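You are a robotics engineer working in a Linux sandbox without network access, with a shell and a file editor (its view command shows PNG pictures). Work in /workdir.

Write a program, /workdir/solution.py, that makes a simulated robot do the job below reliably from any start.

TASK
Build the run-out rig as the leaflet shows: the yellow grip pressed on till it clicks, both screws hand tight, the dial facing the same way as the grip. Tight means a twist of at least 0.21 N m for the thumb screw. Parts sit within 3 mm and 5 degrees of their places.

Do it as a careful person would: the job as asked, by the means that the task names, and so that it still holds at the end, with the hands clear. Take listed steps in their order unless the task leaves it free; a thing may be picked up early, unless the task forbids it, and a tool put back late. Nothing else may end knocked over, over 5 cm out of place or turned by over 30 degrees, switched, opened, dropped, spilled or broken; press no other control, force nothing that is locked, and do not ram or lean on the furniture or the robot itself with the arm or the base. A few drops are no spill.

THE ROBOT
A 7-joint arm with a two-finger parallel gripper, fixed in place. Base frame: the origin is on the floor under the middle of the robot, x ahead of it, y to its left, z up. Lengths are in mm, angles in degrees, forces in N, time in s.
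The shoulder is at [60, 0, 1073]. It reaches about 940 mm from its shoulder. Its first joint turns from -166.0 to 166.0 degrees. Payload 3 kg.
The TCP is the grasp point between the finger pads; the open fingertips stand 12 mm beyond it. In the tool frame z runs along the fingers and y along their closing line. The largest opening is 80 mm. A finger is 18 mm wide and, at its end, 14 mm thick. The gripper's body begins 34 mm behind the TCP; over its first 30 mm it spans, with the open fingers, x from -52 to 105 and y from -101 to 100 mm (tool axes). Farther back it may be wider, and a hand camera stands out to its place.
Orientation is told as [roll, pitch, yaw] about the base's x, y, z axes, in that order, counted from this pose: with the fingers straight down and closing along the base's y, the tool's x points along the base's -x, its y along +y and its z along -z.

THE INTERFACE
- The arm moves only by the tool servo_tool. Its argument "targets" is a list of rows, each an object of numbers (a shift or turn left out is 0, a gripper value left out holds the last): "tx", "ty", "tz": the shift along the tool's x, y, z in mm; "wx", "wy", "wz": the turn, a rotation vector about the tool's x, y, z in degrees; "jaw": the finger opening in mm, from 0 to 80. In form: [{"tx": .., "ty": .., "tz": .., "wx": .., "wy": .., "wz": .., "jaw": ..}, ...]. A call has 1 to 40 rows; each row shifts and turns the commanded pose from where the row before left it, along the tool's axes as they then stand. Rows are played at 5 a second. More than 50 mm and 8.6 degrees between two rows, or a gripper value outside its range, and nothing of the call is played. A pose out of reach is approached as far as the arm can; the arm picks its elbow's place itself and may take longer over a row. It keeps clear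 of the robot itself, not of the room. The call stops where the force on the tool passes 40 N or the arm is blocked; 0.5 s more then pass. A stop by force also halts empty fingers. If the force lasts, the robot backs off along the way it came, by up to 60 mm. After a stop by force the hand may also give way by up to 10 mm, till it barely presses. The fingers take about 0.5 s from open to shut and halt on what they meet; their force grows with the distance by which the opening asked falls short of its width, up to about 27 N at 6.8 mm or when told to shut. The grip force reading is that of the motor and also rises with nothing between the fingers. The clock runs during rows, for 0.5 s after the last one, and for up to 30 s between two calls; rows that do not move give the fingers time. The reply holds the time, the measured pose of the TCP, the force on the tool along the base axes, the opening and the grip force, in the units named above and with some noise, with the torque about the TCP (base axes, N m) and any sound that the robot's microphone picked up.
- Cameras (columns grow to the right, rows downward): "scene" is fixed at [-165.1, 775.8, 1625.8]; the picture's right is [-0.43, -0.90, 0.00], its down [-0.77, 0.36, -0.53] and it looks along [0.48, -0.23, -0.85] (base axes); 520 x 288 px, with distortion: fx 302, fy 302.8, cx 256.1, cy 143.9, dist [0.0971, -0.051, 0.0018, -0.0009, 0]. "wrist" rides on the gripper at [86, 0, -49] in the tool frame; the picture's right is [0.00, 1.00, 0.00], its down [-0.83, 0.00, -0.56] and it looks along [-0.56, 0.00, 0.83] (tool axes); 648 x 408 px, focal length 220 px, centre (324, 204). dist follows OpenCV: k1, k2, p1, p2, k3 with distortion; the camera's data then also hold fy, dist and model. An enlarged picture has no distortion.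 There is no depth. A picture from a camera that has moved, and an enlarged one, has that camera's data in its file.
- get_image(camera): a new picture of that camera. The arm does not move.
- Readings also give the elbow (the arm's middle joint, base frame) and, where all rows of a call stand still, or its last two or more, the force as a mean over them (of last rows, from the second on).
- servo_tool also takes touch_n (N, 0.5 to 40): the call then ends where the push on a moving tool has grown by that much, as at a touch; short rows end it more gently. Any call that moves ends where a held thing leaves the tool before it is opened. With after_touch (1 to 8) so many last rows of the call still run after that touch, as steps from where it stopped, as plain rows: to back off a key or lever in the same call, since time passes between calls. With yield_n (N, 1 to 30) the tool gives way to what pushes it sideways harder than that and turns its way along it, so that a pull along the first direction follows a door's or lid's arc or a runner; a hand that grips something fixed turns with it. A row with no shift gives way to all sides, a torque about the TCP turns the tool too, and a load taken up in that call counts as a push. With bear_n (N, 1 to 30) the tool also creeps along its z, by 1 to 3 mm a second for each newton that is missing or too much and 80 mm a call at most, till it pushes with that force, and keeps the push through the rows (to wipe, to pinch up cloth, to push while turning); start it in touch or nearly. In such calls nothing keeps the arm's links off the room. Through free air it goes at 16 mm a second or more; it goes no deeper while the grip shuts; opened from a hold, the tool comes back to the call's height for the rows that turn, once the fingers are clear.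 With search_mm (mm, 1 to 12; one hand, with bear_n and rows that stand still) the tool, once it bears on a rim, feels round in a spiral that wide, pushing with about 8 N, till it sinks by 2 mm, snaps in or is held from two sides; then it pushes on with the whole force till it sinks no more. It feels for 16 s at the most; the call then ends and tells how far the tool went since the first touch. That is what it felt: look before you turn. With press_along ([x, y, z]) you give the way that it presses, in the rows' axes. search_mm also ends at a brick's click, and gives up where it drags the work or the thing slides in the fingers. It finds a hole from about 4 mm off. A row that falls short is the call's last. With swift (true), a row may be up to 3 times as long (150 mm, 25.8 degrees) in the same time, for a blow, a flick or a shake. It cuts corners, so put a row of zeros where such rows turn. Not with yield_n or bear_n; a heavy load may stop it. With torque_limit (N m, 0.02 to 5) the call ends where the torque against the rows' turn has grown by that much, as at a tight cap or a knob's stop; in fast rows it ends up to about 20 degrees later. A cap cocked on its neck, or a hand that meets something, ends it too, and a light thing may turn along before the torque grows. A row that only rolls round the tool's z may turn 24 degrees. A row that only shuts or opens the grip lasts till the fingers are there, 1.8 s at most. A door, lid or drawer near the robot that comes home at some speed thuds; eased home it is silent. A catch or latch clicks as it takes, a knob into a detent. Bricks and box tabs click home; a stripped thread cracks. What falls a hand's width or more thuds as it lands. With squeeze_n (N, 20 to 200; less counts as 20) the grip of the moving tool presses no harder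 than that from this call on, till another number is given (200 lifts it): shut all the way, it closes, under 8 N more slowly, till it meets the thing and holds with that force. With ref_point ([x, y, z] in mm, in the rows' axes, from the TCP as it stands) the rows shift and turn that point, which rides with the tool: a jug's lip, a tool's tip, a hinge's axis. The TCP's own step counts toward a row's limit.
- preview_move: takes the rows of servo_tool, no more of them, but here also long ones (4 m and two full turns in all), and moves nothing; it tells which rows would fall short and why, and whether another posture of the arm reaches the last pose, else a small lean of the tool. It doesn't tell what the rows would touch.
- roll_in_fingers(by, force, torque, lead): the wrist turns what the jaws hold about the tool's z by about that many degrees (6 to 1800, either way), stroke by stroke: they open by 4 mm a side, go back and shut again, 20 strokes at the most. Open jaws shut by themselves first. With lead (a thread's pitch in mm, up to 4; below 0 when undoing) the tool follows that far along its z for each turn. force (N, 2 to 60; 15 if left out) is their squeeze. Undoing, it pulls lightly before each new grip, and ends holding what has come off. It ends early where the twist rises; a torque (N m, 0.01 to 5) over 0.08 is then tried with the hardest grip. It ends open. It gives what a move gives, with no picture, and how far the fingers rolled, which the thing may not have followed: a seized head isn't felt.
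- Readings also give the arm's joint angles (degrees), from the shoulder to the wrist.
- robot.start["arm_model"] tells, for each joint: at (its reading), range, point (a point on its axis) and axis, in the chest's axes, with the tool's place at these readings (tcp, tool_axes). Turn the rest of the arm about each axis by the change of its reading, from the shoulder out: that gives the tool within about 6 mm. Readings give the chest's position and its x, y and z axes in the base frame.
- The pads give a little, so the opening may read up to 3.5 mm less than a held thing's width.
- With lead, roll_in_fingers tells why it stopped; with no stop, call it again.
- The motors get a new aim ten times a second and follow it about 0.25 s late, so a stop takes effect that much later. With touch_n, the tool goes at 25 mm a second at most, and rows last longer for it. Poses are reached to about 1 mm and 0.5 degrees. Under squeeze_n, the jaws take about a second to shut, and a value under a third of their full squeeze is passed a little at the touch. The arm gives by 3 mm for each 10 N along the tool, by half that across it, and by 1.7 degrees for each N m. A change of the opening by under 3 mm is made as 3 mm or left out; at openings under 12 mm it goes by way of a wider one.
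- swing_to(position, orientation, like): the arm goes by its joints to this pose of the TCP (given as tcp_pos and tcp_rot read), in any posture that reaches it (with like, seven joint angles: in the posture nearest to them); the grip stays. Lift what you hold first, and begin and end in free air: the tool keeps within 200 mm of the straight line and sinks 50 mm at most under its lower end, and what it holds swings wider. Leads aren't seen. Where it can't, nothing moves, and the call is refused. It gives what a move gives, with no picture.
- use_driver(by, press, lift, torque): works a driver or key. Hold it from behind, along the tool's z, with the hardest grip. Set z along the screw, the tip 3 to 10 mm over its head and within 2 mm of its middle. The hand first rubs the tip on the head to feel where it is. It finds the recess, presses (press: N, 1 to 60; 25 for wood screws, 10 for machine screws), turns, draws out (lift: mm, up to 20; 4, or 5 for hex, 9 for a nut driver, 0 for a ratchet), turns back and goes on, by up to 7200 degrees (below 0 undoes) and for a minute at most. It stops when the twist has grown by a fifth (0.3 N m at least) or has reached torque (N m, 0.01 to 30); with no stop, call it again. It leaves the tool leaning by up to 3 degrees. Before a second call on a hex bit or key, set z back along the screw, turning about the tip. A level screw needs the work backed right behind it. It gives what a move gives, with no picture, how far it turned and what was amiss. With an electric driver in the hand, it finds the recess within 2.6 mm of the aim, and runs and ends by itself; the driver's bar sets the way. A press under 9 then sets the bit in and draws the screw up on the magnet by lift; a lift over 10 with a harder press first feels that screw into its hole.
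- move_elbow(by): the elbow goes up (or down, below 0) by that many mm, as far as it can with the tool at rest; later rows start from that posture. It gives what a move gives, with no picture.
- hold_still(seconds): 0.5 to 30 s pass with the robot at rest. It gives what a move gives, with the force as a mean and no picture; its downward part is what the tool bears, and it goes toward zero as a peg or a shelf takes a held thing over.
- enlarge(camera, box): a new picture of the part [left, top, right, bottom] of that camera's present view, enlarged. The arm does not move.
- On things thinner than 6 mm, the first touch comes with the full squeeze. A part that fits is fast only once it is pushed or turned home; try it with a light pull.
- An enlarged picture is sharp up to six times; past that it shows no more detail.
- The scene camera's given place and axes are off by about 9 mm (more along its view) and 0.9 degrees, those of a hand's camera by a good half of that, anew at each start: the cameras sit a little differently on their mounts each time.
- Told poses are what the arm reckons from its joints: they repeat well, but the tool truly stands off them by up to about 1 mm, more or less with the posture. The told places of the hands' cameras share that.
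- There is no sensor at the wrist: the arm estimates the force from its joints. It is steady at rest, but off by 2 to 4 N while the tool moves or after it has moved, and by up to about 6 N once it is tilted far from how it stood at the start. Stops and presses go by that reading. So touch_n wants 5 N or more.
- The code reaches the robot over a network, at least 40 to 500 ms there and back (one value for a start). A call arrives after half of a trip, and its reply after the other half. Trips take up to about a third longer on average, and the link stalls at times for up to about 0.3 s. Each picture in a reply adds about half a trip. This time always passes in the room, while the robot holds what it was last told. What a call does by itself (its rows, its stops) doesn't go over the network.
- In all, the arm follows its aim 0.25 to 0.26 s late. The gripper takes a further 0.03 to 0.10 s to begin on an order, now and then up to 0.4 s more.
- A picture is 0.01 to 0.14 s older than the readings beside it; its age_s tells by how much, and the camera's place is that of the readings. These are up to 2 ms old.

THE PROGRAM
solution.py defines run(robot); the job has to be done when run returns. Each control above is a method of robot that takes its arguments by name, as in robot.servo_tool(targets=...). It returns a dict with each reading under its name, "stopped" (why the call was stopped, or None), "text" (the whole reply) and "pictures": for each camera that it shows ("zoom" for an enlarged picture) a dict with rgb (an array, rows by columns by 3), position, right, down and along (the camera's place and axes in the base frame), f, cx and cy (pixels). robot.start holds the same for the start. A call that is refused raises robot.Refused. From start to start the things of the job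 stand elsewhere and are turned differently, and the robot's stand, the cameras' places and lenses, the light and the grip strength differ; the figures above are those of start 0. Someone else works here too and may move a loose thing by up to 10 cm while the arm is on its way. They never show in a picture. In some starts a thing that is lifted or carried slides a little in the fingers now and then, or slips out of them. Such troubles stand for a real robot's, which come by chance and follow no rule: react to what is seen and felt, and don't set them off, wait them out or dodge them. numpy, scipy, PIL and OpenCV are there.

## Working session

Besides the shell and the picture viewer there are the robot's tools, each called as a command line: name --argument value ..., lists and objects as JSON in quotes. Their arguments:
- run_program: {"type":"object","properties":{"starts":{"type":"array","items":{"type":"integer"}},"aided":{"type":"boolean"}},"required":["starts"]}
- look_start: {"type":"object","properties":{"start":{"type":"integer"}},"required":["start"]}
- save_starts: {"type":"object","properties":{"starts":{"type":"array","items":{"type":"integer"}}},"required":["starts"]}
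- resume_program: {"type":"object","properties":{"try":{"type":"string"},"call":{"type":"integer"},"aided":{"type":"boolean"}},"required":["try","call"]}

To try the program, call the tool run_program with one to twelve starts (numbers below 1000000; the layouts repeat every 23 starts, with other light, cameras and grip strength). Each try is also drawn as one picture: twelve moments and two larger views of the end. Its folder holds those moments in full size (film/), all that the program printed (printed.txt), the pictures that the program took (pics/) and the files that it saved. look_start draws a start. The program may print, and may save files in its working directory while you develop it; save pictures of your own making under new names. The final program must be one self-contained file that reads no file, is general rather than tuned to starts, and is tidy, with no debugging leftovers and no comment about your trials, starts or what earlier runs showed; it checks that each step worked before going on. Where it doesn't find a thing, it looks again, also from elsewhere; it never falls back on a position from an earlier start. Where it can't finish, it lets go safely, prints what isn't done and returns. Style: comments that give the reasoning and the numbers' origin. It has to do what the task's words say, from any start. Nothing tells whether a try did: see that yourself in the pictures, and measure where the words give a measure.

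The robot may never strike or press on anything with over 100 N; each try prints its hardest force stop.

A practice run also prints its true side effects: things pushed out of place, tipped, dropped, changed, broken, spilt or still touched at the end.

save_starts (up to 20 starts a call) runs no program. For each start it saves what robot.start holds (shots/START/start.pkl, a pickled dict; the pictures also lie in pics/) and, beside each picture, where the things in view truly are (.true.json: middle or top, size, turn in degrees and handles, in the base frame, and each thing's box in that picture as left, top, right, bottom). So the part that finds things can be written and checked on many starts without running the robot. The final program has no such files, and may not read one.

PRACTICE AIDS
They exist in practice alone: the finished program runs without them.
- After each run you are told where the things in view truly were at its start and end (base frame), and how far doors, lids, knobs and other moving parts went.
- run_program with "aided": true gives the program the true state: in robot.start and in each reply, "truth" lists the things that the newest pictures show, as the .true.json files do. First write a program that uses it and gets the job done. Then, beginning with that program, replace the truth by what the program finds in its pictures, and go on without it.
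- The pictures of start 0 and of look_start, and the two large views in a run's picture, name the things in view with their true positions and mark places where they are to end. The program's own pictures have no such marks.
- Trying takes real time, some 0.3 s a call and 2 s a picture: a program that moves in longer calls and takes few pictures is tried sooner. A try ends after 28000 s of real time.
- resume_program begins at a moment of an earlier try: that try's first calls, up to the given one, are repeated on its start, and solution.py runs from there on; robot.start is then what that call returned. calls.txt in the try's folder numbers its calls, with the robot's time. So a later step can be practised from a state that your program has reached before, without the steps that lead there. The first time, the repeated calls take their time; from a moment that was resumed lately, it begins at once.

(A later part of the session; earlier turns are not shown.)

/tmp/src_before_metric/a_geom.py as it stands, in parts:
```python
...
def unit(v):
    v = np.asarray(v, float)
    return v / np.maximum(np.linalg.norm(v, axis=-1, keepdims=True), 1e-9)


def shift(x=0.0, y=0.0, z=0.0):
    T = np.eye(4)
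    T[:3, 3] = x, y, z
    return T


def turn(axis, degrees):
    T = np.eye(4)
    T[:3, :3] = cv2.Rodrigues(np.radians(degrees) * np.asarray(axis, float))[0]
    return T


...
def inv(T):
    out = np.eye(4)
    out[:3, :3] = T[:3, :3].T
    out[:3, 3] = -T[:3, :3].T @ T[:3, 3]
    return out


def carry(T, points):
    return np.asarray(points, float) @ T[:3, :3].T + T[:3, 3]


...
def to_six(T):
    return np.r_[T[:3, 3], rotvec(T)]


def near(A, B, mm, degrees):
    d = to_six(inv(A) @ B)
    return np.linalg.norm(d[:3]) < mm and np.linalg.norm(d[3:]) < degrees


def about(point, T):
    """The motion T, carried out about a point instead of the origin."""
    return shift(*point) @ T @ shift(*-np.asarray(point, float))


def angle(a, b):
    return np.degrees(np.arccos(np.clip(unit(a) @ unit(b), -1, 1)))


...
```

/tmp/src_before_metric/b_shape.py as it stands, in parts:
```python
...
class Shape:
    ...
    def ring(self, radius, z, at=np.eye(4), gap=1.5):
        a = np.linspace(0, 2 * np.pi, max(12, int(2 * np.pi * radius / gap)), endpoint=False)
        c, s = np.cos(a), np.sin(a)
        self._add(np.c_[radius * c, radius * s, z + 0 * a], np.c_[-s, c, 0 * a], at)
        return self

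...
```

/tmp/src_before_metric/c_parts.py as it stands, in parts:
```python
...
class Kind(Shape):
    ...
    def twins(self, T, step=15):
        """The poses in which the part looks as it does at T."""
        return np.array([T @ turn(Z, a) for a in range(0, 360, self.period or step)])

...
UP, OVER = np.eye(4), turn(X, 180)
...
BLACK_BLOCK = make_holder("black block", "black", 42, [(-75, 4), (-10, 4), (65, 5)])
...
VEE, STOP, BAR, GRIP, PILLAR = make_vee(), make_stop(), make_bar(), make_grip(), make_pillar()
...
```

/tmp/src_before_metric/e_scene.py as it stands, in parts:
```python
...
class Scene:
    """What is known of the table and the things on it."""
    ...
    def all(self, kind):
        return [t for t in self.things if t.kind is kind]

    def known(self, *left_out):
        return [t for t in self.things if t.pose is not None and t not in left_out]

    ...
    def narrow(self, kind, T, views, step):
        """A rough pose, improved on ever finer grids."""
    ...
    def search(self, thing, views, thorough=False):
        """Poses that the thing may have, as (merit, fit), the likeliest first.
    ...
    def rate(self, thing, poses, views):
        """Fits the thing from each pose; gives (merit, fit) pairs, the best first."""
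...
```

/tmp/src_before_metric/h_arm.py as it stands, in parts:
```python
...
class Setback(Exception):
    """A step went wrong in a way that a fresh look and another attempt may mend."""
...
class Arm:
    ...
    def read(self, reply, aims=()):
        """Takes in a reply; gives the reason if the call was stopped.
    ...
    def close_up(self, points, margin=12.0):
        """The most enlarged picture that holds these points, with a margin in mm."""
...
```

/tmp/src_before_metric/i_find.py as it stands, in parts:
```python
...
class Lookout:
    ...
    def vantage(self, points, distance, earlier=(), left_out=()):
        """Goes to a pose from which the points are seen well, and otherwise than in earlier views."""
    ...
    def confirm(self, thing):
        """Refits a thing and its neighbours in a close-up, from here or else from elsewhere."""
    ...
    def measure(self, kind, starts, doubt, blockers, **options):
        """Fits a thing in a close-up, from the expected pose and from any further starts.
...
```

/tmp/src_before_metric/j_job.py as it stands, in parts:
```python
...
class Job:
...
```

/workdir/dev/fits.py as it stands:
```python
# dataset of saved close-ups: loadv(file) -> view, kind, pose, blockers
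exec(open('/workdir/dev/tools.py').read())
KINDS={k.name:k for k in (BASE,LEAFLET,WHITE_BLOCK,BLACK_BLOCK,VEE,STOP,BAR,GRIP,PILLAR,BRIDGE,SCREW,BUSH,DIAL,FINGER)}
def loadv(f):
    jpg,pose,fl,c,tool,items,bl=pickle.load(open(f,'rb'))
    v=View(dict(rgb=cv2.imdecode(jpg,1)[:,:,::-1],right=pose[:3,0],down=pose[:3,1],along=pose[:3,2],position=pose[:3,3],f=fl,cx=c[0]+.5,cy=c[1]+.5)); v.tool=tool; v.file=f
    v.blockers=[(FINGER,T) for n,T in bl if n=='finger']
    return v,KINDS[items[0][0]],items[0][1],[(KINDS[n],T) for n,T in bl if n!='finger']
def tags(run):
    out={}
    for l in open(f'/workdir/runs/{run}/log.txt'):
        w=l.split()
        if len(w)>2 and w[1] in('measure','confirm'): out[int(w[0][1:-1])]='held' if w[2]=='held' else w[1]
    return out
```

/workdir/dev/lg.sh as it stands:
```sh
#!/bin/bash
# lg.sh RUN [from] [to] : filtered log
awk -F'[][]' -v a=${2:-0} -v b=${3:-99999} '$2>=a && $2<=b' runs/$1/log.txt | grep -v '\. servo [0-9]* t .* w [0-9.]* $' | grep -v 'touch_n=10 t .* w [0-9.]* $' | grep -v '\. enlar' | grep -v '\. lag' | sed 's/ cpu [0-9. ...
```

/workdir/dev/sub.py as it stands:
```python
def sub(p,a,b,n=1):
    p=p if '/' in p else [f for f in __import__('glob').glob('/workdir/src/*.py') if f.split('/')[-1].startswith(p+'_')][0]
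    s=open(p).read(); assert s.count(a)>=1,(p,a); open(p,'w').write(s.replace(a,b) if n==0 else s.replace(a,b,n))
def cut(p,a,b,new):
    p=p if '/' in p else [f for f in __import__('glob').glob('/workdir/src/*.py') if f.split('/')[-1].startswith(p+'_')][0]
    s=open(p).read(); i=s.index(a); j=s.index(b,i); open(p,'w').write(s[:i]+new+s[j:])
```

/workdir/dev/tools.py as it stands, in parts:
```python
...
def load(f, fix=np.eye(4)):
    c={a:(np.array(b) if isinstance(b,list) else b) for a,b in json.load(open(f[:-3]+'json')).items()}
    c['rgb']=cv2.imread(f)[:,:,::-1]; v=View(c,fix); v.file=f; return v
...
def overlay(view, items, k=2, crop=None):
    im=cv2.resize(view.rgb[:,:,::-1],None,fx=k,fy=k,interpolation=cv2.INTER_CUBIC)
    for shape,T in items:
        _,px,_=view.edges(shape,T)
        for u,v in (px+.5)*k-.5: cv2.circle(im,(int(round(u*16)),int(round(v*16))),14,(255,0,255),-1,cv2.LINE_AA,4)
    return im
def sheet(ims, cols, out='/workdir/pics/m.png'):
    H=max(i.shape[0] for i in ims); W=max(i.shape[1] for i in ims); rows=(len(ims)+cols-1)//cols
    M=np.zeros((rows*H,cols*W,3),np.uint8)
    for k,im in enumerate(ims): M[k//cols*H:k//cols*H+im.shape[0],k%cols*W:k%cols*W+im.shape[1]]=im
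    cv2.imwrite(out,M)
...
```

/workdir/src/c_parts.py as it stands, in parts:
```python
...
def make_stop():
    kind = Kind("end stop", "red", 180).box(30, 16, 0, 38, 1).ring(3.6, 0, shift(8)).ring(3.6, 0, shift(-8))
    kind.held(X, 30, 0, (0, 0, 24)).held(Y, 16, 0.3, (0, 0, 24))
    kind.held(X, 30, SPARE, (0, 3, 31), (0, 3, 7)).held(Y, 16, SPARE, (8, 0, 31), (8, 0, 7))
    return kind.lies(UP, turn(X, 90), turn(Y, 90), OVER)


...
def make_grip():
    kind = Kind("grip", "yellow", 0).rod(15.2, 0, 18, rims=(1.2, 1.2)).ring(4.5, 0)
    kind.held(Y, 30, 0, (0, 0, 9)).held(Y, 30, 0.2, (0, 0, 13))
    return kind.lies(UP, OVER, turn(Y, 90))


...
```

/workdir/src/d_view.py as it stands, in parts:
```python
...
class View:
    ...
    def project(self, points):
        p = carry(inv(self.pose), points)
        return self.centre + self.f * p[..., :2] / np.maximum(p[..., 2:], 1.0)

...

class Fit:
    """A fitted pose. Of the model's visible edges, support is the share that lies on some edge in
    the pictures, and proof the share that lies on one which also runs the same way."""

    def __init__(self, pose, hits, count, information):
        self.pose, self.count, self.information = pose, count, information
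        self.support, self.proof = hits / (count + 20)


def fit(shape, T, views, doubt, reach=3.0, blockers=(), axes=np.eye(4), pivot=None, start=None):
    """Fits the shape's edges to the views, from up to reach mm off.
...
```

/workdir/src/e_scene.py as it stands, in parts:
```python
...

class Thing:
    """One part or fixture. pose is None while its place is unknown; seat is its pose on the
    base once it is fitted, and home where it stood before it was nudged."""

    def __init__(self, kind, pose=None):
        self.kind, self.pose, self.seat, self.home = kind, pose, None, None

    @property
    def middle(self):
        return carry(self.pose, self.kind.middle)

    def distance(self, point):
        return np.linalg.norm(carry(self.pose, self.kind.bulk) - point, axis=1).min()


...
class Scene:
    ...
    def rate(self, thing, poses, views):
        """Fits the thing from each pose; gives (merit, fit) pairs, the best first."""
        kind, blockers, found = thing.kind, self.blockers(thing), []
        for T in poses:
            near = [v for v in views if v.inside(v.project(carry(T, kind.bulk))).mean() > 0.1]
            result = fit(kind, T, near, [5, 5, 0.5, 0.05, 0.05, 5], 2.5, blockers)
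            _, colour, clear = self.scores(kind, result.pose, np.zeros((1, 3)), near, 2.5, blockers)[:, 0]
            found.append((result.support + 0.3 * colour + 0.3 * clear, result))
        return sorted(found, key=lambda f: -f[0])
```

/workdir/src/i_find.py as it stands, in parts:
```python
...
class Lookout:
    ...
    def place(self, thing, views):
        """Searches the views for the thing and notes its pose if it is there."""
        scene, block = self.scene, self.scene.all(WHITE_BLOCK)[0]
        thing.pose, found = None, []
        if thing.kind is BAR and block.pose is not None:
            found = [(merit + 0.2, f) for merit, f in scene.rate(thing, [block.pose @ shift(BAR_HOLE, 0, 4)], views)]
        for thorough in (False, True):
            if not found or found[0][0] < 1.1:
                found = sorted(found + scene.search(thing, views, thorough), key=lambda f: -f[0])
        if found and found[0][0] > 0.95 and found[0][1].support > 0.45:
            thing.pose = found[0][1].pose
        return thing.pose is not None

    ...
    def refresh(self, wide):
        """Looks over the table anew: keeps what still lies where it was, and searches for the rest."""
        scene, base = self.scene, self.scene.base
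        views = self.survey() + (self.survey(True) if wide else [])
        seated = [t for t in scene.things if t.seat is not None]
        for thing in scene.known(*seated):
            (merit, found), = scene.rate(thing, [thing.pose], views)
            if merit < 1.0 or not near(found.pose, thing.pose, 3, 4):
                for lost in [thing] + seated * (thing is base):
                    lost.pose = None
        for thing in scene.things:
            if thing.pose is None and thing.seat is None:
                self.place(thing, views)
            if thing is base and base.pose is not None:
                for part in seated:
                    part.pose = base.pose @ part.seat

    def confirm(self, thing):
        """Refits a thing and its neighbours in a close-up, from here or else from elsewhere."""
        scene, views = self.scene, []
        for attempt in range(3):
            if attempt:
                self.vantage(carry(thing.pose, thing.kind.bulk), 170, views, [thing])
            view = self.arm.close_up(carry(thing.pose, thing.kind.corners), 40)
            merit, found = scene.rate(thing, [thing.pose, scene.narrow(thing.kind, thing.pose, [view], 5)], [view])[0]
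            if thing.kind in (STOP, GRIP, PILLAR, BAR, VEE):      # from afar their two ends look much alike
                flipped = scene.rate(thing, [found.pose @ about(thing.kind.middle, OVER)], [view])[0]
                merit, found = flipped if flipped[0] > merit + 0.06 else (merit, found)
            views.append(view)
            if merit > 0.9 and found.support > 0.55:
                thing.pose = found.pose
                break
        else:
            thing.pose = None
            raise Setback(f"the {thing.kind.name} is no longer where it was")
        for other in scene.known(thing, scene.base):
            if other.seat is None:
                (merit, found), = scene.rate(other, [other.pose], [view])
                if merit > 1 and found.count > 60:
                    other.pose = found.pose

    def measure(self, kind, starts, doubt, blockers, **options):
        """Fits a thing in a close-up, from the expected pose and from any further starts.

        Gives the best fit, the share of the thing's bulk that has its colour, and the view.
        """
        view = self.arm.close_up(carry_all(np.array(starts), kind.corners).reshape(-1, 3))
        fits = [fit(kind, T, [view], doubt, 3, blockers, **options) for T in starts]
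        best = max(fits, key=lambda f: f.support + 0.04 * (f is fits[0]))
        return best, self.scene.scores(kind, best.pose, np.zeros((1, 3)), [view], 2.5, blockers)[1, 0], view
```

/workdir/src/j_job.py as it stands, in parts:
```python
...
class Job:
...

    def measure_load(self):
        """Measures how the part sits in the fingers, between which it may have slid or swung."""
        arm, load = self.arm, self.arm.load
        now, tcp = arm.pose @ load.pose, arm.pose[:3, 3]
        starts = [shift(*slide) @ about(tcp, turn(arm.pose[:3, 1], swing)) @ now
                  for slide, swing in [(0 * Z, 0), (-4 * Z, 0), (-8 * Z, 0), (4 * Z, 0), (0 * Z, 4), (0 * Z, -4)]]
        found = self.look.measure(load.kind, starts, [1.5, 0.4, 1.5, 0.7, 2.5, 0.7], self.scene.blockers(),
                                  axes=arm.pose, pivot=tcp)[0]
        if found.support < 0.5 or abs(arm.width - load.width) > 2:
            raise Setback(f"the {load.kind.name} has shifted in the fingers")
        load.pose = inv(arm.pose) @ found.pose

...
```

```bash
cd /workdir && cat > /tmp/e.py <<'EOF'
exec(open('dev/sub.py').read())
sub('e','''            found.append((result.support + 0.3 * colour + 0.3 * clear, result))
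        return sorted(found, key=lambda f: -f[0])''','''            found.append(((result.support + result.proof) / 2 + 0.3 * colour + 0.3 * clear, result))
        return ranked(found)''')
sub('e','''class Thing:''','''def ranked(found):
    return sorted(found, key=lambda pair: -pair[0])


class Thing:''')
sub('d','''class Fit:''','''# Right fits have a proof of 0.45 (bare steel) to 0.85, wrong ones seldom more than 0.35.
SURE, FAIR = 0.47, 0.36


class Fit:''')
sub('i','''                found = sorted(found + scene.search(thing, views, thorough), key=lambda f: -f[0])
        if found and found[0][0] > 0.95 and found[0][1].support > 0.45:''','''                found = ranked(found + scene.search(thing, views, thorough))
        if found and found[0][0] > 0.85 and found[0][1].support > 0.45:''')
sub('i',"if merit < 1.0 or not near","if merit < 0.95 or not near")
cut('i','    def confirm(','        for other in scene.known(thing, scene.base):','''    def confirm(self, thing):
        """Refits a thing and its neighbours in a close-up; looks from elsewhere too till no doubt is left."""
        scene, kind, first, views = self.scene, thing.kind, thing.pose, []
        for attempt in range(4):
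            if attempt:
                self.vantage(carry(thing.pose, kind.bulk), 170, views, [thing])
            view = self.arm.close_up(carry(thing.pose, kind.corners), 40)
            views = [*views[-1:], view]
            merit, found = scene.rate(thing, [thing.pose, scene.narrow(kind, thing.pose, views, 5)], views)[0]
            # It may have been moved, or lie in another way than it seemed to from afar.
            rivals = scene.rate(thing, [first, found.pose @ about(kind.middle, OVER)], views)
            best, rival = ranked(rivals + scene.search(thing, views, True))[0]
            thing.pose = rival.pose if best > merit + 0.06 else found.pose
            settled = thing.pose is found.pose and found.proof > (FAIR if attempt else SURE)
            if settled or max(merit, best) < 0.6:
                break
        if not settled:
            thing.pose = None
            raise Setback(f"the {kind.name} is no longer where it was")
''')
sub('i',"if merit > 1 and found.count > 60:","if found.proof > SURE and found.count > 60:")
sub('i',"key=lambda f: f.support + 0.04 * (f is fits[0]))","key=lambda f: f.proof + 0.03 * (f is fits[0]))")
EOF
python3 /tmp/e.py
cat > /tmp/conf.py <<'EOF'
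exec(open('/workdir/dev/fits.py').read())
import time
def scene_for(run,bl):
    d=pickle.load(open(f'/workdir/runs/{run}/t00.pkl','rb')); sc=Scene(); sc.tones,sc.outline=d['tones'],d['outline']
    for k,T in bl: [t for t in sc.all(k) if t.pose is None][0].pose=T
    return sc
ims=[]
for a in sys.argv[2:]:
    run,ns=a.split(':'); ns=[int(n) for n in ns.split(',')] if ns else [n for n,t in tags(run).items() if t=='confirm']
    for n in ns:
        v,k,T,bl=loadv(f'/workdir/runs/{run}/v{n:03d}.pkl'); sc=scene_for(run,bl); th=[t for t in sc.all(k) if t.pose is None][0]; th.pose=T; t0=time.time()
        m,f=sc.rate(th,[T,sc.narrow(k,T,[v],5)],[v])[0]
        rv=sc.rate(th,[f.pose@about(k.middle,OVER)],[v])+sc.search(th,[v],True); rv=ranked(rv)
        b,r=rv[0]; d=np.linalg.norm(carry(r.pose,k.middle)-carry(f.pose,k.middle)); an=angle(r.pose[:3,2],f.pose[:3,2])
        oth=[x for x,g in rv if np.linalg.norm(carry(g.pose,k.middle)-carry(r.pose,k.middle))>4 or angle(r.pose[:3,2],g.pose[:3,2])>20]
        print(run[4:],n,k.name,f'{m:.2f} {f.proof:.2f} | {b:.2f} {r.proof:.2f} d{d:.0f} a{an:.0f} | next {oth[0] if oth else 0:.2f}  {time.time()-t0:.0f}s',flush=True)
        ims.append(cv2.resize(overlay(v,[(k,r.pose if b>m+.06 else f.pose)],1),None,fx=.6,fy=.6,interpolation=cv2.INTER_AREA))
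sheet(ims,4,sys.argv[1])
EOF
export OMP_NUM_THREADS=1; (timeout 560 python3 /tmp/conf.py /workdir/pics/m.png 024_start46: > /tmp/o1 2>&1 &  timeout 560 python3 /tmp/conf.py /workdir/pics/m2.png 024_start35: > /tmp/o2 2>&1; wait); cat /tmp/o1 /tmp/o2
```

```text
start46 35 vee block 0.86 0.32 | 1.17 0.69 d0 a180 | next 0.89  1s
start46 59 vee block 1.05 0.51 | 1.17 0.72 d0 a180 | next 1.04  3s
start46 83 end stop 1.32 0.74 | 1.41 0.86 d0 a180 | next 1.32  1s
start46 107 test bar 0.81 0.35 | 1.12 0.64 d1 a180 | next 0.97  1s
start46 126 test bar 1.08 0.53 | 1.05 0.49 d3 a180 | next 1.01  1s
start46 128 test bar 0.95 0.47 | 1.28 0.79 d24 a1 | next 1.23  1s
start46 194 test bar 0.99 0.46 | 1.05 0.51 d0 a179 | next 1.00  1s
start46 218 grip 1.08 0.51 | 1.08 0.52 d0 a180 | next 1.05  0s
start46 220 grip 1.16 0.61 | 1.20 0.65 d0 a180 | next 1.12  1s
start46 238 grip 0.81 0.49 | 0.76 0.48 d0 a180 | next 0.68  1s
start46 240 grip 0.89 0.40 | 0.96 0.48 d5 a178 | next 0.89  1s
start46 285 pillar 1.11 0.48 | 1.20 0.60 d1 a180 | next 1.04  1s
start46 309 pillar 1.07 0.48 | 1.20 0.63 d1 a180 | next 1.02  1s
start46 343 pillar 1.11 0.46 | 1.21 0.61 d1 a180 | next 1.00  1s
start46 389 bridge 1.24 0.70 | 1.25 0.69 d0 a180 | next 1.24  1s
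start46 413 thumb screw 1.33 0.74 | 1.33 0.74 d0 a0 | next 0.88  1s
start46 430 thumb screw 1.07 0.46 | 1.06 0.45 d0 a0 | next 0.84  1s
start46 455 thumb screw 1.24 0.61 | 1.24 0.61 d0 a0 | next 0.87  1s
start46 480 bush 1.23 0.68 | 1.22 0.69 d1 a0 | next 1.00  1s
start46 514 bush 0.86 0.21 | 1.19 0.63 d7 a97 | next 0.85  1s
start46 516 bush 0.95 0.36 | 1.22 0.71 d4 a110 | next 0.92  1s
start46 534 bush 0.85 0.25 | 0.96 0.44 d6 a88 | next 0.83  1s
start46 537 bush 0.84 0.25 | 0.97 0.48 d5 a96 | next 0.78  1s
start46 539 bush 0.84 0.23 | 1.11 0.64 d4 a89 | next 0.83  1s
start46 557 bush 0.76 0.19 | 1.10 0.63 d4 a90 | next 0.76  1s
start46 559 bush 0.83 0.27 | 1.14 0.63 d6 a90 | next 0.86  1s
start46 561 bush 0.80 0.29 | 1.02 0.54 d9 a90 | next 0.87  1s
start46 587 dial 1.20 0.60 | 1.20 0.61 d1 a2 | next 0.85  1s
start35 36 vee block 0.85 0.34 | 1.15 0.67 d0 a180 | next 0.86  1s
start35 67 grip 1.14 0.60 | 1.22 0.66 d0 a180 | next 1.11  1s
start35 84 vee block 0.94 0.43 | 1.32 0.76 d0 a180 | next 0.95  1s
start35 100 vee block 0.92 0.48 | 1.20 0.77 d0 a180 | next 0.94  17s
start35 124 test bar 0.87 0.41 | 1.06 0.59 d1 a180 | next 0.94  1s
start35 144 vee block 0.86 0.40 | 1.15 0.74 d0 a180 | next 0.86  3s
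start35 171 end stop 1.15 0.59 | 1.24 0.69 d0 a180 | next 1.17  1s
start35 196 test bar 1.04 0.48 | 1.20 0.82 d176 a34 | next 1.20  1s
start35 220 grip 1.12 0.64 | 1.17 0.70 d0 a180 | next 1.06  0s
start35 267 pillar 1.09 0.47 | 1.30 0.71 d1 a180 | next 1.04  1s
start35 291 pillar 1.09 0.52 | 1.26 0.70 d3 a180 | next 1.07  1s
start35 315 bridge 1.33 0.78 | 1.32 0.76 d0 a0 | next 1.32  1s
start35 339 thumb screw 1.05 0.58 | 1.03 0.56 d0 a0 | next 0.87  1s
start35 356 thumb screw 1.17 0.54 | 1.17 0.55 d0 a0 | next 0.92  1s
start35 373 thumb screw 1.08 0.46 | 1.05 0.44 d1 a0 | next 0.81  1s
start35 399 thumb screw 1.17 0.58 | 1.17 0.57 d0 a0 | next 0.79  1s
start35 425 bush 1.24 0.71 | 1.23 0.70 d0 a0 | next 0.94  0s
start35 456 bush 1.26 0.72 | 1.22 0.70 d0 a0 | next 0.95  0s
start35 481 dial 1.21 0.60 | 1.21 0.61 d0 a0 | next 0.40  2s
```

```bash
cd /workdir && cat > /tmp/flip.py <<'EOF'
exec(open('/workdir/dev/fits.py').read())
out={}; ims=[]
for run in ('024_start46','024_start35','024_start13','024_start31'):
    for n,t in tags(run).items():
        if t!='confirm': continue
        v,k,T,bl=loadv(f'/workdir/runs/{run}/v{n:03d}.pkl')
        if k not in (STOP,GRIP,PILLAR,BAR,VEE): continue
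        D=[5,5,.5,.05,.05,5]
        a=fit(k,T@about(k.middle,OVER),[v],D,2.5,bl); b=fit(k,a.pose@about(k.middle,OVER),[v],D,2.5,bl)
        ev=lambda f:f.proof*(f.count+20)-.4*f.count
        out.setdefault(k.name,[]).append(f'{run[-2:]}/{n}:{ev(a)-ev(b):.0f}({a.count},{b.count}) z{a.pose[2,2]:.0f}')
        if k is GRIP: ims.append(cv2.resize(overlay(v,[(k,a.pose)],1),None,fx=.6,fy=.6,interpolation=cv2.INTER_AREA))
for k in out: print(k,' '.join(out[k]))
sheet(ims,4)
EOF
OMP_NUM_THREADS=1 python3 /tmp/flip.py
```

```text
vee block 46/35:80(210,204) z1 46/59:39(160,174) z1 35/36:75(210,204) z1 35/84:77(210,204) z-0 35/100:62(187,199) z0 35/144:78(208,203) z1 13/64:78(210,192) z1 13/88:81(209,193) z1 31/35:77(210,204) z1 31/59:96(210,204) z1
end stop 46/83:7(123,153) z1 35/171:10(153,183) z1 13/112:8(123,153) z1 31/83:8(121,151) z1
test bar 46/107:25(72,46) z1 46/126:-1(249,252) z-0 46/128:7(250,250) z0 46/194:15(246,257) z0 35/124:19(69,46) z1 35/196:21(246,260) z-0 13/136:21(67,46) z1 31/107:19(111,106) z1
grip 46/218:1(147,165) z1 46/220:3(153,171) z1 46/238:-0(167,148) z0 46/240:-2(160,144) z0 35/67:5(150,168) z1 35/220:3(144,162) z1 13/162:-1(150,168) z1 13/179:7(143,161) z1 31/146:9(147,165) z1 31/163:9(147,165) z-0
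pillar 46/285:35(216,157) z1 46/309:46(215,153) z1 46/343:37(216,154) z1 35/267:59(214,153) z1 35/291:55(215,153) z1 13/223:61(213,152) z1 13/247:56(214,149) z1 31/209:41(215,148) z1 31/233:84(216,146) z1
```

View /workdir/pics/m.png

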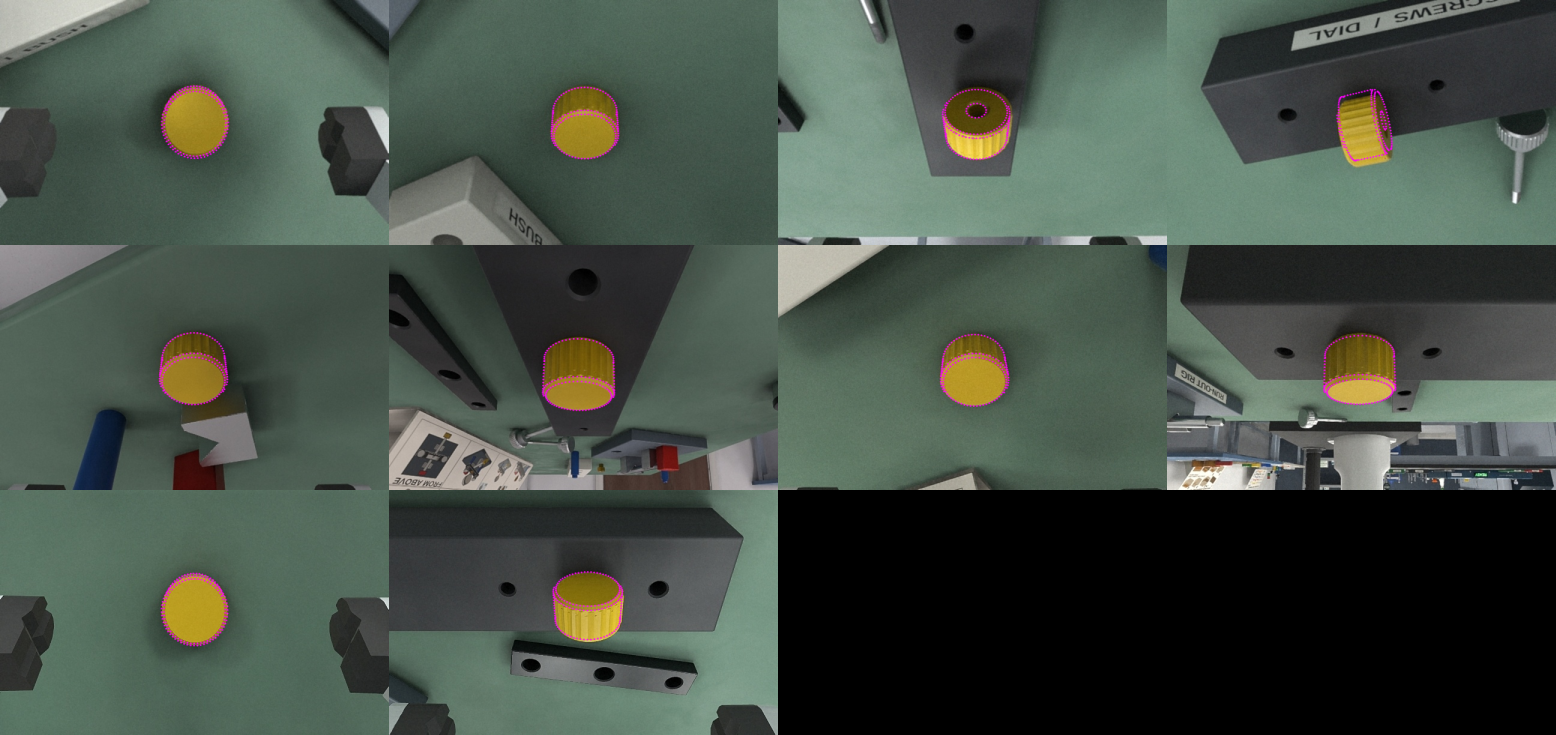

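```bash
cd /workdir && sed -n 1,146p src/b_shape.py | grep -n -A12 "def ring\|def __init__\|def rod" | head -70
```

```text
8:    def __init__(self, name):
9-        self.name = name
10-        self.points, self.tangents = np.zeros((0, 3)), np.zeros((0, 3))
11-        self.bulges = np.zeros((0, 3))      # from a rounded edge's core line out to its crest
12-        self.rods = []      # (middle of one end, middle of the other, radius)
13-        self.solids = []    # (outward normals, offsets, corners)
14-
15-    def _add(self, points, tangents, at, bulge=(0, 0, 0)):
16-        self.points = np.vstack([self.points, carry(at, points)])
17-        self.tangents = np.vstack([self.tangents, tangents @ at[:3, :3].T])
18-        self.bulges = np.vstack([self.bulges, np.tile(at[:3, :3] @ bulge, (len(points), 1))])
19-
20-    def line(self, a, b, at=np.eye(4), gap=1.5, bulge=(0, 0, 0)):
--
27:    def ring(self, radius, z, at=np.eye(4), gap=1.5):
28-        a = np.linspace(0, 2 * np.pi, max(12, int(2 * np.pi * radius / gap)), endpoint=False)
29-        c, s = np.cos(a), np.sin(a)
30-        self._add(np.c_[radius * c, radius * s, z + 0 * a], np.c_[-s, c, 0 * a], at)
31-        return self
32-
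33-    def solid(self, outline, z0, z1, at=np.eye(4)):
34-        """A convex prism over an anticlockwise outline."""
35-        p = np.array(outline, float)
36-        side = unit((np.roll(p, -1, 0) - p) @ [[0, -1], [1, 0]])
37-        normals = np.vstack([np.c_[side, 0 * side[:, 0]], -Z, Z]) @ at[:3, :3].T
38-        offsets = np.r_[(side * p).sum(1), -z0, z1] + normals @ at[:3, 3]
39-        corners = np.vstack([np.c_[p, np.full(len(p), z)] for z in (z0, z1)])
--
65:    def rod(self, radius, z0, z1, at=np.eye(4), rims=(0, 0), gap=1.5):
66-        """A cylinder; rims gives each end's chamfer, or None where no edge shows."""
67-        a = np.linspace(0, 2 * np.pi, 16, endpoint=False)
68-        lo, hi = (0 if c is None else c for c in rims)
69-        self.solid(radius * np.c_[np.cos(a), np.sin(a)], z0, z1, at)
70-        self.rods.append((carry(at, Z * (z0 + lo)), carry(at, Z * (z1 - hi)), radius))
71-        for chamfer, z, inward in ((rims[0], z0, 1), (rims[1], z1, -1)):
72-            if chamfer is not None:
73-                self.ring(radius, z + inward * chamfer, at, gap)
74-            if chamfer:
75-                self.ring(radius - chamfer, z, at, gap)
76-        return self
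77-
```

```bash
cd /workdir && cat > /tmp/e.py <<'EOF'
exec(open('dev/sub.py').read())
sub('c','''.ring(3.6, 0, shift(8)).ring(3.6, 0, shift(-8))
''','''
    for x in (-8, 8):       # only the holes tell which way up it is, so they are sampled closely
        kind.ring(3.6, 0, shift(x), gap=0.6)
''')
sub('c','.ring(4.5, 0)\n','.ring(4.5, 0, gap=0.5)\n')
sub('d','''        self.support, self.proof = hits / (count + 20)
''','''        self.support, self.proof = hits / (count + 20)
        self.evidence = hits[1] - 0.4 * count       # grows with each edge that shows, falls with each that doesn't
''')
EOF
python3 /tmp/e.py; sed -i 's/ev=lambda f:.*/ev=lambda f:f.evidence/' /tmp/flip.py; OMP_NUM_THREADS=1 python3 /tmp/flip.py | grep 'grip\|stop'; cat > /tmp/z.py <<'EOF'
exec(open('/workdir/dev/fits.py').read())
ims=[]
for f in ('024_start46/v238','024_start46/v240'):
    v,k,T,bl=loadv(f'/workdir/runs/{f}.pkl'); T=T@about(k.middle,OVER)
    a=fit(k,T,[v],[5,5,.5,.05,.05,5],2.5,bl); c=v.project(carry(T,k.middle)).astype(int); print(a.proof,a.support)
    ims.append(overlay(v,[(k,a.pose)],4)[4*c[1]-300:4*c[1]+300,4*c[0]-300:4*c[0]+300])
sheet(ims,2)
EOF
python3 /tmp/z.py
```

```text
end stop 46/83:15(123,197) z1 35/171:25(153,227) z1 13/112:18(123,197) z1 31/83:18(121,195) z1
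grip 46/218:11(147,203) z1 46/220:12(153,209) z1 46/238:17(204,149) z0 46/240:-4(194,144) z0 35/67:18(150,206) z1 35/220:12(144,200) z1 13/162:3(150,206) z1 13/179:20(143,199) z1 31/146:14(147,203) z1 31/163:11(147,203) z-0
0.5398641995021275 0.6108671597072056
0.3725008741717472 0.6022822299850321
```

View /workdir/pics/m.png

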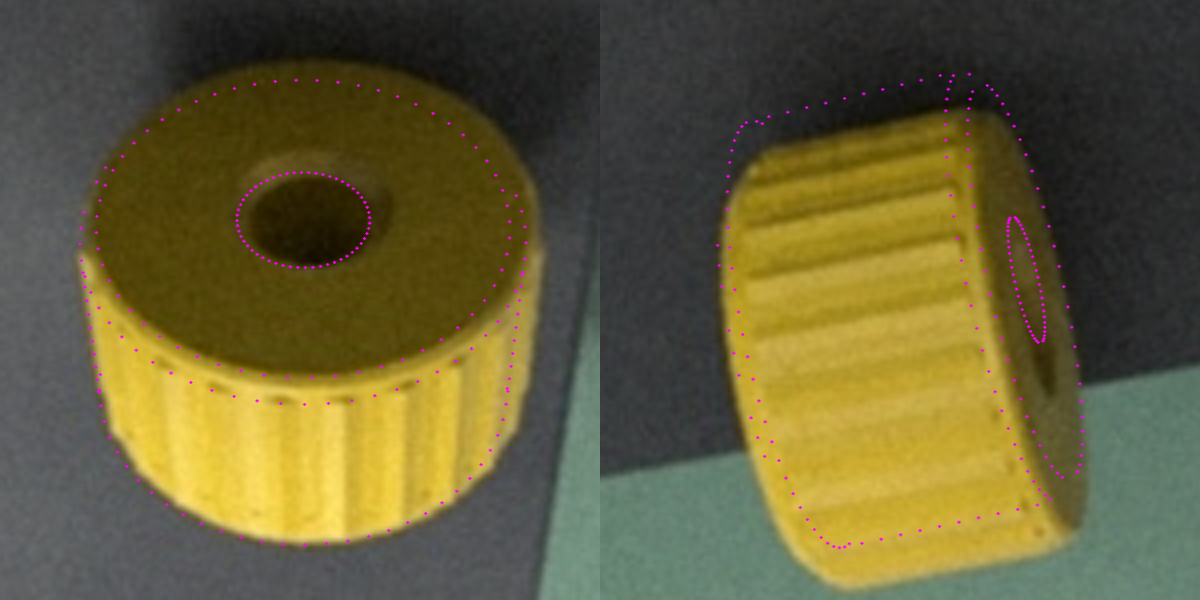

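```bash
cd /workdir && cat > /tmp/z.py <<'EOF'
exec(open('/workdir/dev/fits.py').read())
for f in ('024_start46/v238','024_start46/v240','024_start46/v220','024_start35/v220','024_start31/v163','024_start13/v179','024_start13/v162'):
    v,k,T,bl=loadv(f'/workdir/runs/{f}.pkl'); T=T@about(k.middle,OVER); m=carry(T,k.middle); way=unit(v.eye-m)
    r=[fit(k,shift(*way*d+np.array([x,y,0]))@T,[v],[5,5,3,.05,.05,5],2.5,bl) for d in (-3,0,3,6) for x in(-3,0,3) for y in (-3,0,3)]; b=max(r,key=lambda f:f.proof)
    print(f,m,f'dist {np.linalg.norm(v.eye-m):.0f}',f'{b.proof:.2f}',carry(b.pose,k.middle),[ (n.name,round(P[2,3],1)) for n,P in bl if n is BLACK_BLOCK])
EOF
python3 /tmp/z.py; dev/lg.sh 024_start46 216 245; grep calibrate runs/024_start46/log.txt
```

```text
024_start46/v238 [660.03 388.55 795.72] dist 138 0.61 [657.09 392.5  799.23] [('black block', np.float64(738.7))]
024_start46/v240 [658.23 390.25 795.77] dist 266 0.64 [656.   389.61 802.13] [('black block', np.float64(738.7))]
024_start46/v220 [341.19 690.1  750.03] dist 264 0.64 [341.5  688.47 751.87] [('black block', np.float64(738.7))]
024_start35/v220 [660.26 314.64 791.47] dist 107 0.70 [661.23 313.53 792.2 ] [('black block', np.float64(739.6))]
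024_start31/v163 [580.6  266.31 796.3 ] dist 140 0.66 [581.07 266.49 798.31] [('black block', np.float64(739.3))]
024_start13/v179 [536.88  26.43 791.79] dist 95 0.70 [537.07  26.42 791.89] [('black block', np.float64(741.1))]
024_start13/v162 [633.44 454.73 750.76] dist 137 0.66 [633.24 454.79 751.14] [('black block', np.float64(741.1))]
[218] confirm grip merit 1.10 sup 0.54 n 147 [-0.7 -0.5 -0.1]
[218] confirm grip merit 1.08 sup 0.53 n 165 [-0.3 -0.4 -0. ]
[220] confirm grip merit 1.23 sup 0.70 n 153 [-0.4 -0. 0.2]
[220] confirm grip merit 1.19 sup 0.68 n 171 [-0.3 -0.2 0.4]
[225] home_in miss [0.3 0.1 0.2] q [ 85. 55. -18. 89. -65. 24. -66.]
[226] . servo 5 touch_n=8 t 390.3 p [341.2, 690.6, 756.0] F [0.4, 0.8, -0.5] w 47.7 
[227] grip w 29.1 of 30 gap 9.0 [ 0.1 -0.5 -1. 0.3 0.2 -0.1]
[230] measure held grip sup 0.73 n 116 col 0.00 [ 0. -0.5 -0.5 0.1 -0.7 0.1]
[231] . servo 7 touch_n=8 t 400.7 p [661.4, 386.4, 804.1] F [0.2, 0.3, 1.0] w 28.9 
[232] . servo 6 touch_n=6 t 402.7 p [662.0, 386.2, 799.0] F [-0.2, -0.1, 2.6] w 28.9 stopped in row 6: TOUCH
[235] next_carry grip grip cost 0.5 final True w 30 rel 48.0 tilts 18 18 goal [509.8 654.2 786.9]
[238] confirm grip merit 0.88 sup 0.64 n 166 [ 3.2 -0.5 -0.1]
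[238] confirm grip merit 0.88 sup 0.62 n 148 [ 3. -0.4 -0.1]
[240] confirm grip merit 1.01 sup 0.64 n 160 [1.1 1.3 0. ]
[240] confirm grip merit 1.03 sup 0.65 n 145 [ 1.2 1.3 -0. ]
[245] home_in miss [-0.3 -0.1 -0.4] q [ 57. 50. -26. 90. 2. 41. 81.]
[32]   calibrate [ 0.6 -0.2 -3.4 -0.2  0.4 -0.1] cpu 6.8
```

```bash
cd /workdir && cat > /tmp/e.py <<'EOF'
exec(open('dev/sub.py').read())
cut('i','''            merit, found = scene.rate(thing, [thing.pose, scene.narrow(kind''','''        if not settled:''','''            # It may have been moved, or lie in another way than it seemed to from afar.
            poses = [thing.pose, scene.narrow(kind, thing.pose, views, 5)] + [first] * bool(attempt)
            merit, found = ranked(scene.rate(thing, poses, views) + scene.search(thing, views, True))[0]
            lead = np.inf
            if kind in (STOP, GRIP, PILLAR, BAR, VEE):      # their two ends look much alike
                (_, other), = scene.rate(thing, [found.pose @ about(kind.middle, OVER)], views)
                lead = abs(found.evidence - other.evidence)
                found = max(found, other, key=lambda f: f.evidence + 5 * (f.pose[:3, 2] @ thing.pose[:3, 2] > 0))
            pose = max(kind.twins(found.pose, 1), key=lambda T: (T * thing.pose)[:3, :3].sum())
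            settled = (near(pose @ shift(*kind.middle), thing.pose @ shift(*kind.middle), 8, 15)
                       and found.proof > (FAIR if attempt else SURE) and (lead > 5 or attempt > 1))
            thing.pose = pose
            if settled or merit < 0.6:
                break
''')
sub('j','''        found = self.look.measure(load.kind, starts, [1.5, 0.4, 1.5, 0.7, 2.5, 0.7], self.scene.blockers(),
                                  axes=arm.pose, pivot=tcp)[0]
        if found.support < 0.5 or abs(arm.width - load.width) > 2:
            raise Setback(f"the {load.kind.name} has shifted in the fingers")
''','''        measure = partial(self.look.measure, load.kind, doubt=[1.5, 0.4, 1.5, 0.7, 2.5, 0.7],
                          blockers=self.scene.blockers(), axes=arm.pose, pivot=tcp)
        found = measure(starts)[0]
        if found.proof < 0.6 or load.kind is BAR:       # the bar looks much the same when it has slid lengthwise
            found = measure([found.pose, *self.slides()])[0]
        if found.proof < FAIR or abs(arm.width - load.width) > 2:
            raise Setback(f"the {load.kind.name} has shifted in the fingers")
''')
sub('j','''    def measure_load(self):''','''    def slides(self):
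        """The likeliest poses of a part that has slid or swung far in the plane of the fingers."""
        arm, kind = self.arm, self.arm.load.kind
        now = arm.pose @ arm.load.pose
        view = arm.close_up(carry(now, kind.corners), 30)
        offsets = np.mgrid[-36:37:2, 0:1, -36:37:2].reshape(3, -1).T @ arm.pose[:3, :3].T
        poses = [about(arm.pose[:3, 3], turn(arm.pose[:3, 1], swing)) @ now for swing in range(-60, 61, 4)]
        scores = np.array([[1, 0.3, 0] @ self.scene.scores(kind, T, offsets, [view], 1.5) for T in poses])
        scores -= 1e-3 * np.linalg.norm(offsets, axis=1)
        for _ in range(8):
            k, i = np.unravel_index(scores.argmax(), scores.shape)
            scores[max(k - 1, 0):k + 2, np.linalg.norm(offsets - offsets[i], axis=1) < 5] = 0
            yield shift(*offsets[i]) @ poses[k]

    def measure_load(self):''')
EOF
python3 /tmp/e.py
cat > /tmp/held.py <<'EOF'
exec(open('/workdir/dev/fits.py').read())
import time,types
ims=[]
for a in sys.argv[2:]:
    run,ns=a.split(':'); ns=[int(n) for n in ns.split(',')] if ns else [n for n,t in tags(run).items() if t=='held']
    d=pickle.load(open(f'/workdir/runs/{run}/t00.pkl','rb')); sc=Scene(); sc.tones,sc.outline=d['tones'],d['outline']
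    for n in ns:
        v,k,T,bl=loadv(f'/workdir/runs/{run}/v{n:03d}.pkl'); t0=time.time()
        job=Job.__new__(Job); job.scene=sc; job.arm=types.SimpleNamespace(pose=v.tool,load=types.SimpleNamespace(kind=k,pose=inv(v.tool)@T),close_up=lambda *a:v)
        F=[fit(k,S,[v],[1.5,.4,1.5,.7,2.5,.7],3,bl,axes=v.tool,pivot=v.tool[:3,3]) for S in [T,*job.slides()]]
        b=max(F,key=lambda f:f.proof+.03*(f is F[0])); print(run[4:],n,k.name,np.array([f.proof for f in F]),to_six(inv(v.tool)@b.pose@inv(T)@v.tool).round(1),f'{time.time()-t0:.0f}s',flush=True)
        ims.append(cv2.resize(overlay(v,[(k,b.pose)],1),None,fx=.6,fy=.6,interpolation=cv2.INTER_AREA))
sheet(ims,4,sys.argv[1])
EOF
export OMP_NUM_THREADS=1; python3 /tmp/held.py /workdir/pics/m.png 024_start13:379,382,147 024_start46:138,150,161,164,205,526 024_start35:136,206 024_start31:118 2>&1 | tail -20; grep -h "held test bar" runs/024_*/log.txt
```

```text
start13 379 dial [0.44 0.12 0.2  0.16 0.11 0.14 0.51 0.21 0.16] [  4.6  -0.    6.8   0.3 -48.3  -0.2] 1s
start13 382 dial [0.3  0.44 0.44 0.45 0.39 0.38 0.18 0.22 0.15] [ -1.8   0.1   0.9   0.3 -40.4  -0.3] 1s
start13 147 test bar [0.46 0.16 0.43 0.23 0.26 0.18 0.24 0.19 0.23] [ 0.1 -0.1  0.1  0.   0.1  0.1] 1s
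start46 138 test bar [0.54 0.44 0.52 0.39 0.38 0.35 0.45 0.68 0.41] [13.6  0.1  4.3 -0.  -2.2  0.2] 1s
start46 150 test bar [0.47 0.47 0.53 0.58 0.58 0.5  0.38 0.42 0.52] [ 8.5 -0.2  3.1  0.2  3.8  0. ] 1s
start46 161 test bar [0.52 0.58 0.51 0.5  0.54 0.34 0.63 0.48 0.47] [ 9.5  0.  14.6 -0.  14.2  0.1] 1s
start46 164 test bar [0.59 0.6  0.66 0.42 0.46 0.45 0.44 0.43 0.45] [ 9.9 -0.1 -2.2  0.  -0.3 -0. ] 1s
Traceback (most recent call last):
  File "/tmp/held.py", line 8, in <module>
    v,k,T,bl=loadv(f'/workdir/runs/{run}/v{n:03d}.pkl'); t0=time.time()
             ~~~~~^^^^^^^^^^^^^^^^^^^^^^^^^^^^^^^^^^^^^
  File "<string>", line 5, in loadv
FileNotFoundError: [Errno 2] No such file or directory: '/workdir/runs/024_start46/v205.pkl'
[147]   measure held test bar sup 0.70 n 118 col 0.76 [0.2 0.1 0.2 0.  0.  0.2]
[118]   measure held test bar sup 0.87 n 160 col 0.24 [-1.2  0.1 -0.  -0.  -0.7 -0. ]
[136]   measure held test bar sup 0.60 n 85 col 0.78 [-0.5  0.1 -0.4 -0.2  0.2 -0.4]
[205]   measure held test bar sup 0.81 n 185 col 0.84 [-0.7  0.1  1.4 -0.  -0.9  0.2]
[118]   measure held test bar sup 0.59 n 59 col 0.58 [-1.   0.2 -1.9  0.2  1.4  0.4]
[138]   measure held test bar sup 0.70 n 180 col 0.84 [-0.4 -0.5  0.4  0.2 -2.1 -0.5]
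[150]   measure held test bar sup 0.65 n 162 col 0.84 [-0.6  0.2  0.8 -0.1  3.3 -0.8]
[161]   measure held test bar sup 0.67 n 158 col 0.80 [-0.2  0.   0.3 -0.   5.  -0.3]
[164]   measure held test bar sup 0.71 n 165 col 0.84 [ 0.5  0.1  0.7 -0.   4.4  0.4]
[203]   measure held test bar sup 0.80 n 180 col 0.80 [ 1.3 -0.6 -0.2  0.3 -0.1 -0.2]
```

```bash
cd /workdir && export OMP_NUM_THREADS=1; python3 /tmp/held.py /workdir/pics/m.png 024_start13:379,382,147 024_start46:138,150,161,164,203,526,118 024_start35:136,205 2>&1 | tail -6
```

```text
start46 164 test bar [0.59 0.6  0.66 0.42 0.46 0.45 0.44 0.43 0.45] [ 9.9 -0.1 -2.2  0.  -0.3 -0. ] 1s
start46 203 test bar [0.73 0.65 0.59 0.47 0.39 0.35 0.44 0.41 0.4 ] [ 0.1 -0.1 -0.2  0.   0.1 -0. ] 1s
start46 526 bush [0.2  0.33 0.5  0.45 0.35 0.26 0.41 0.38 0.41] [-31.6   0.   15.5  -0.1 -60.7   0.1] 1s
start46 118 test bar [0.21 0.38 0.37 0.32 0.37 0.35 0.26 0.33 0.17] [-22.   -0.   17.9  -0.1   3.3  -0.4] 1s
start35 136 test bar [0.41 0.24 0.27 0.22 0.29 0.33 0.33 0.35 0.25] [-0.1  0.   0.1 -0.  -0.  -0.1] 1s
start35 205 test bar [0.69 0.69 0.49 0.46 0.71 0.39 0.5  0.55 0.43] [-0.2  0.1  0.5 -0.  -0.3  0.1] 1s
```

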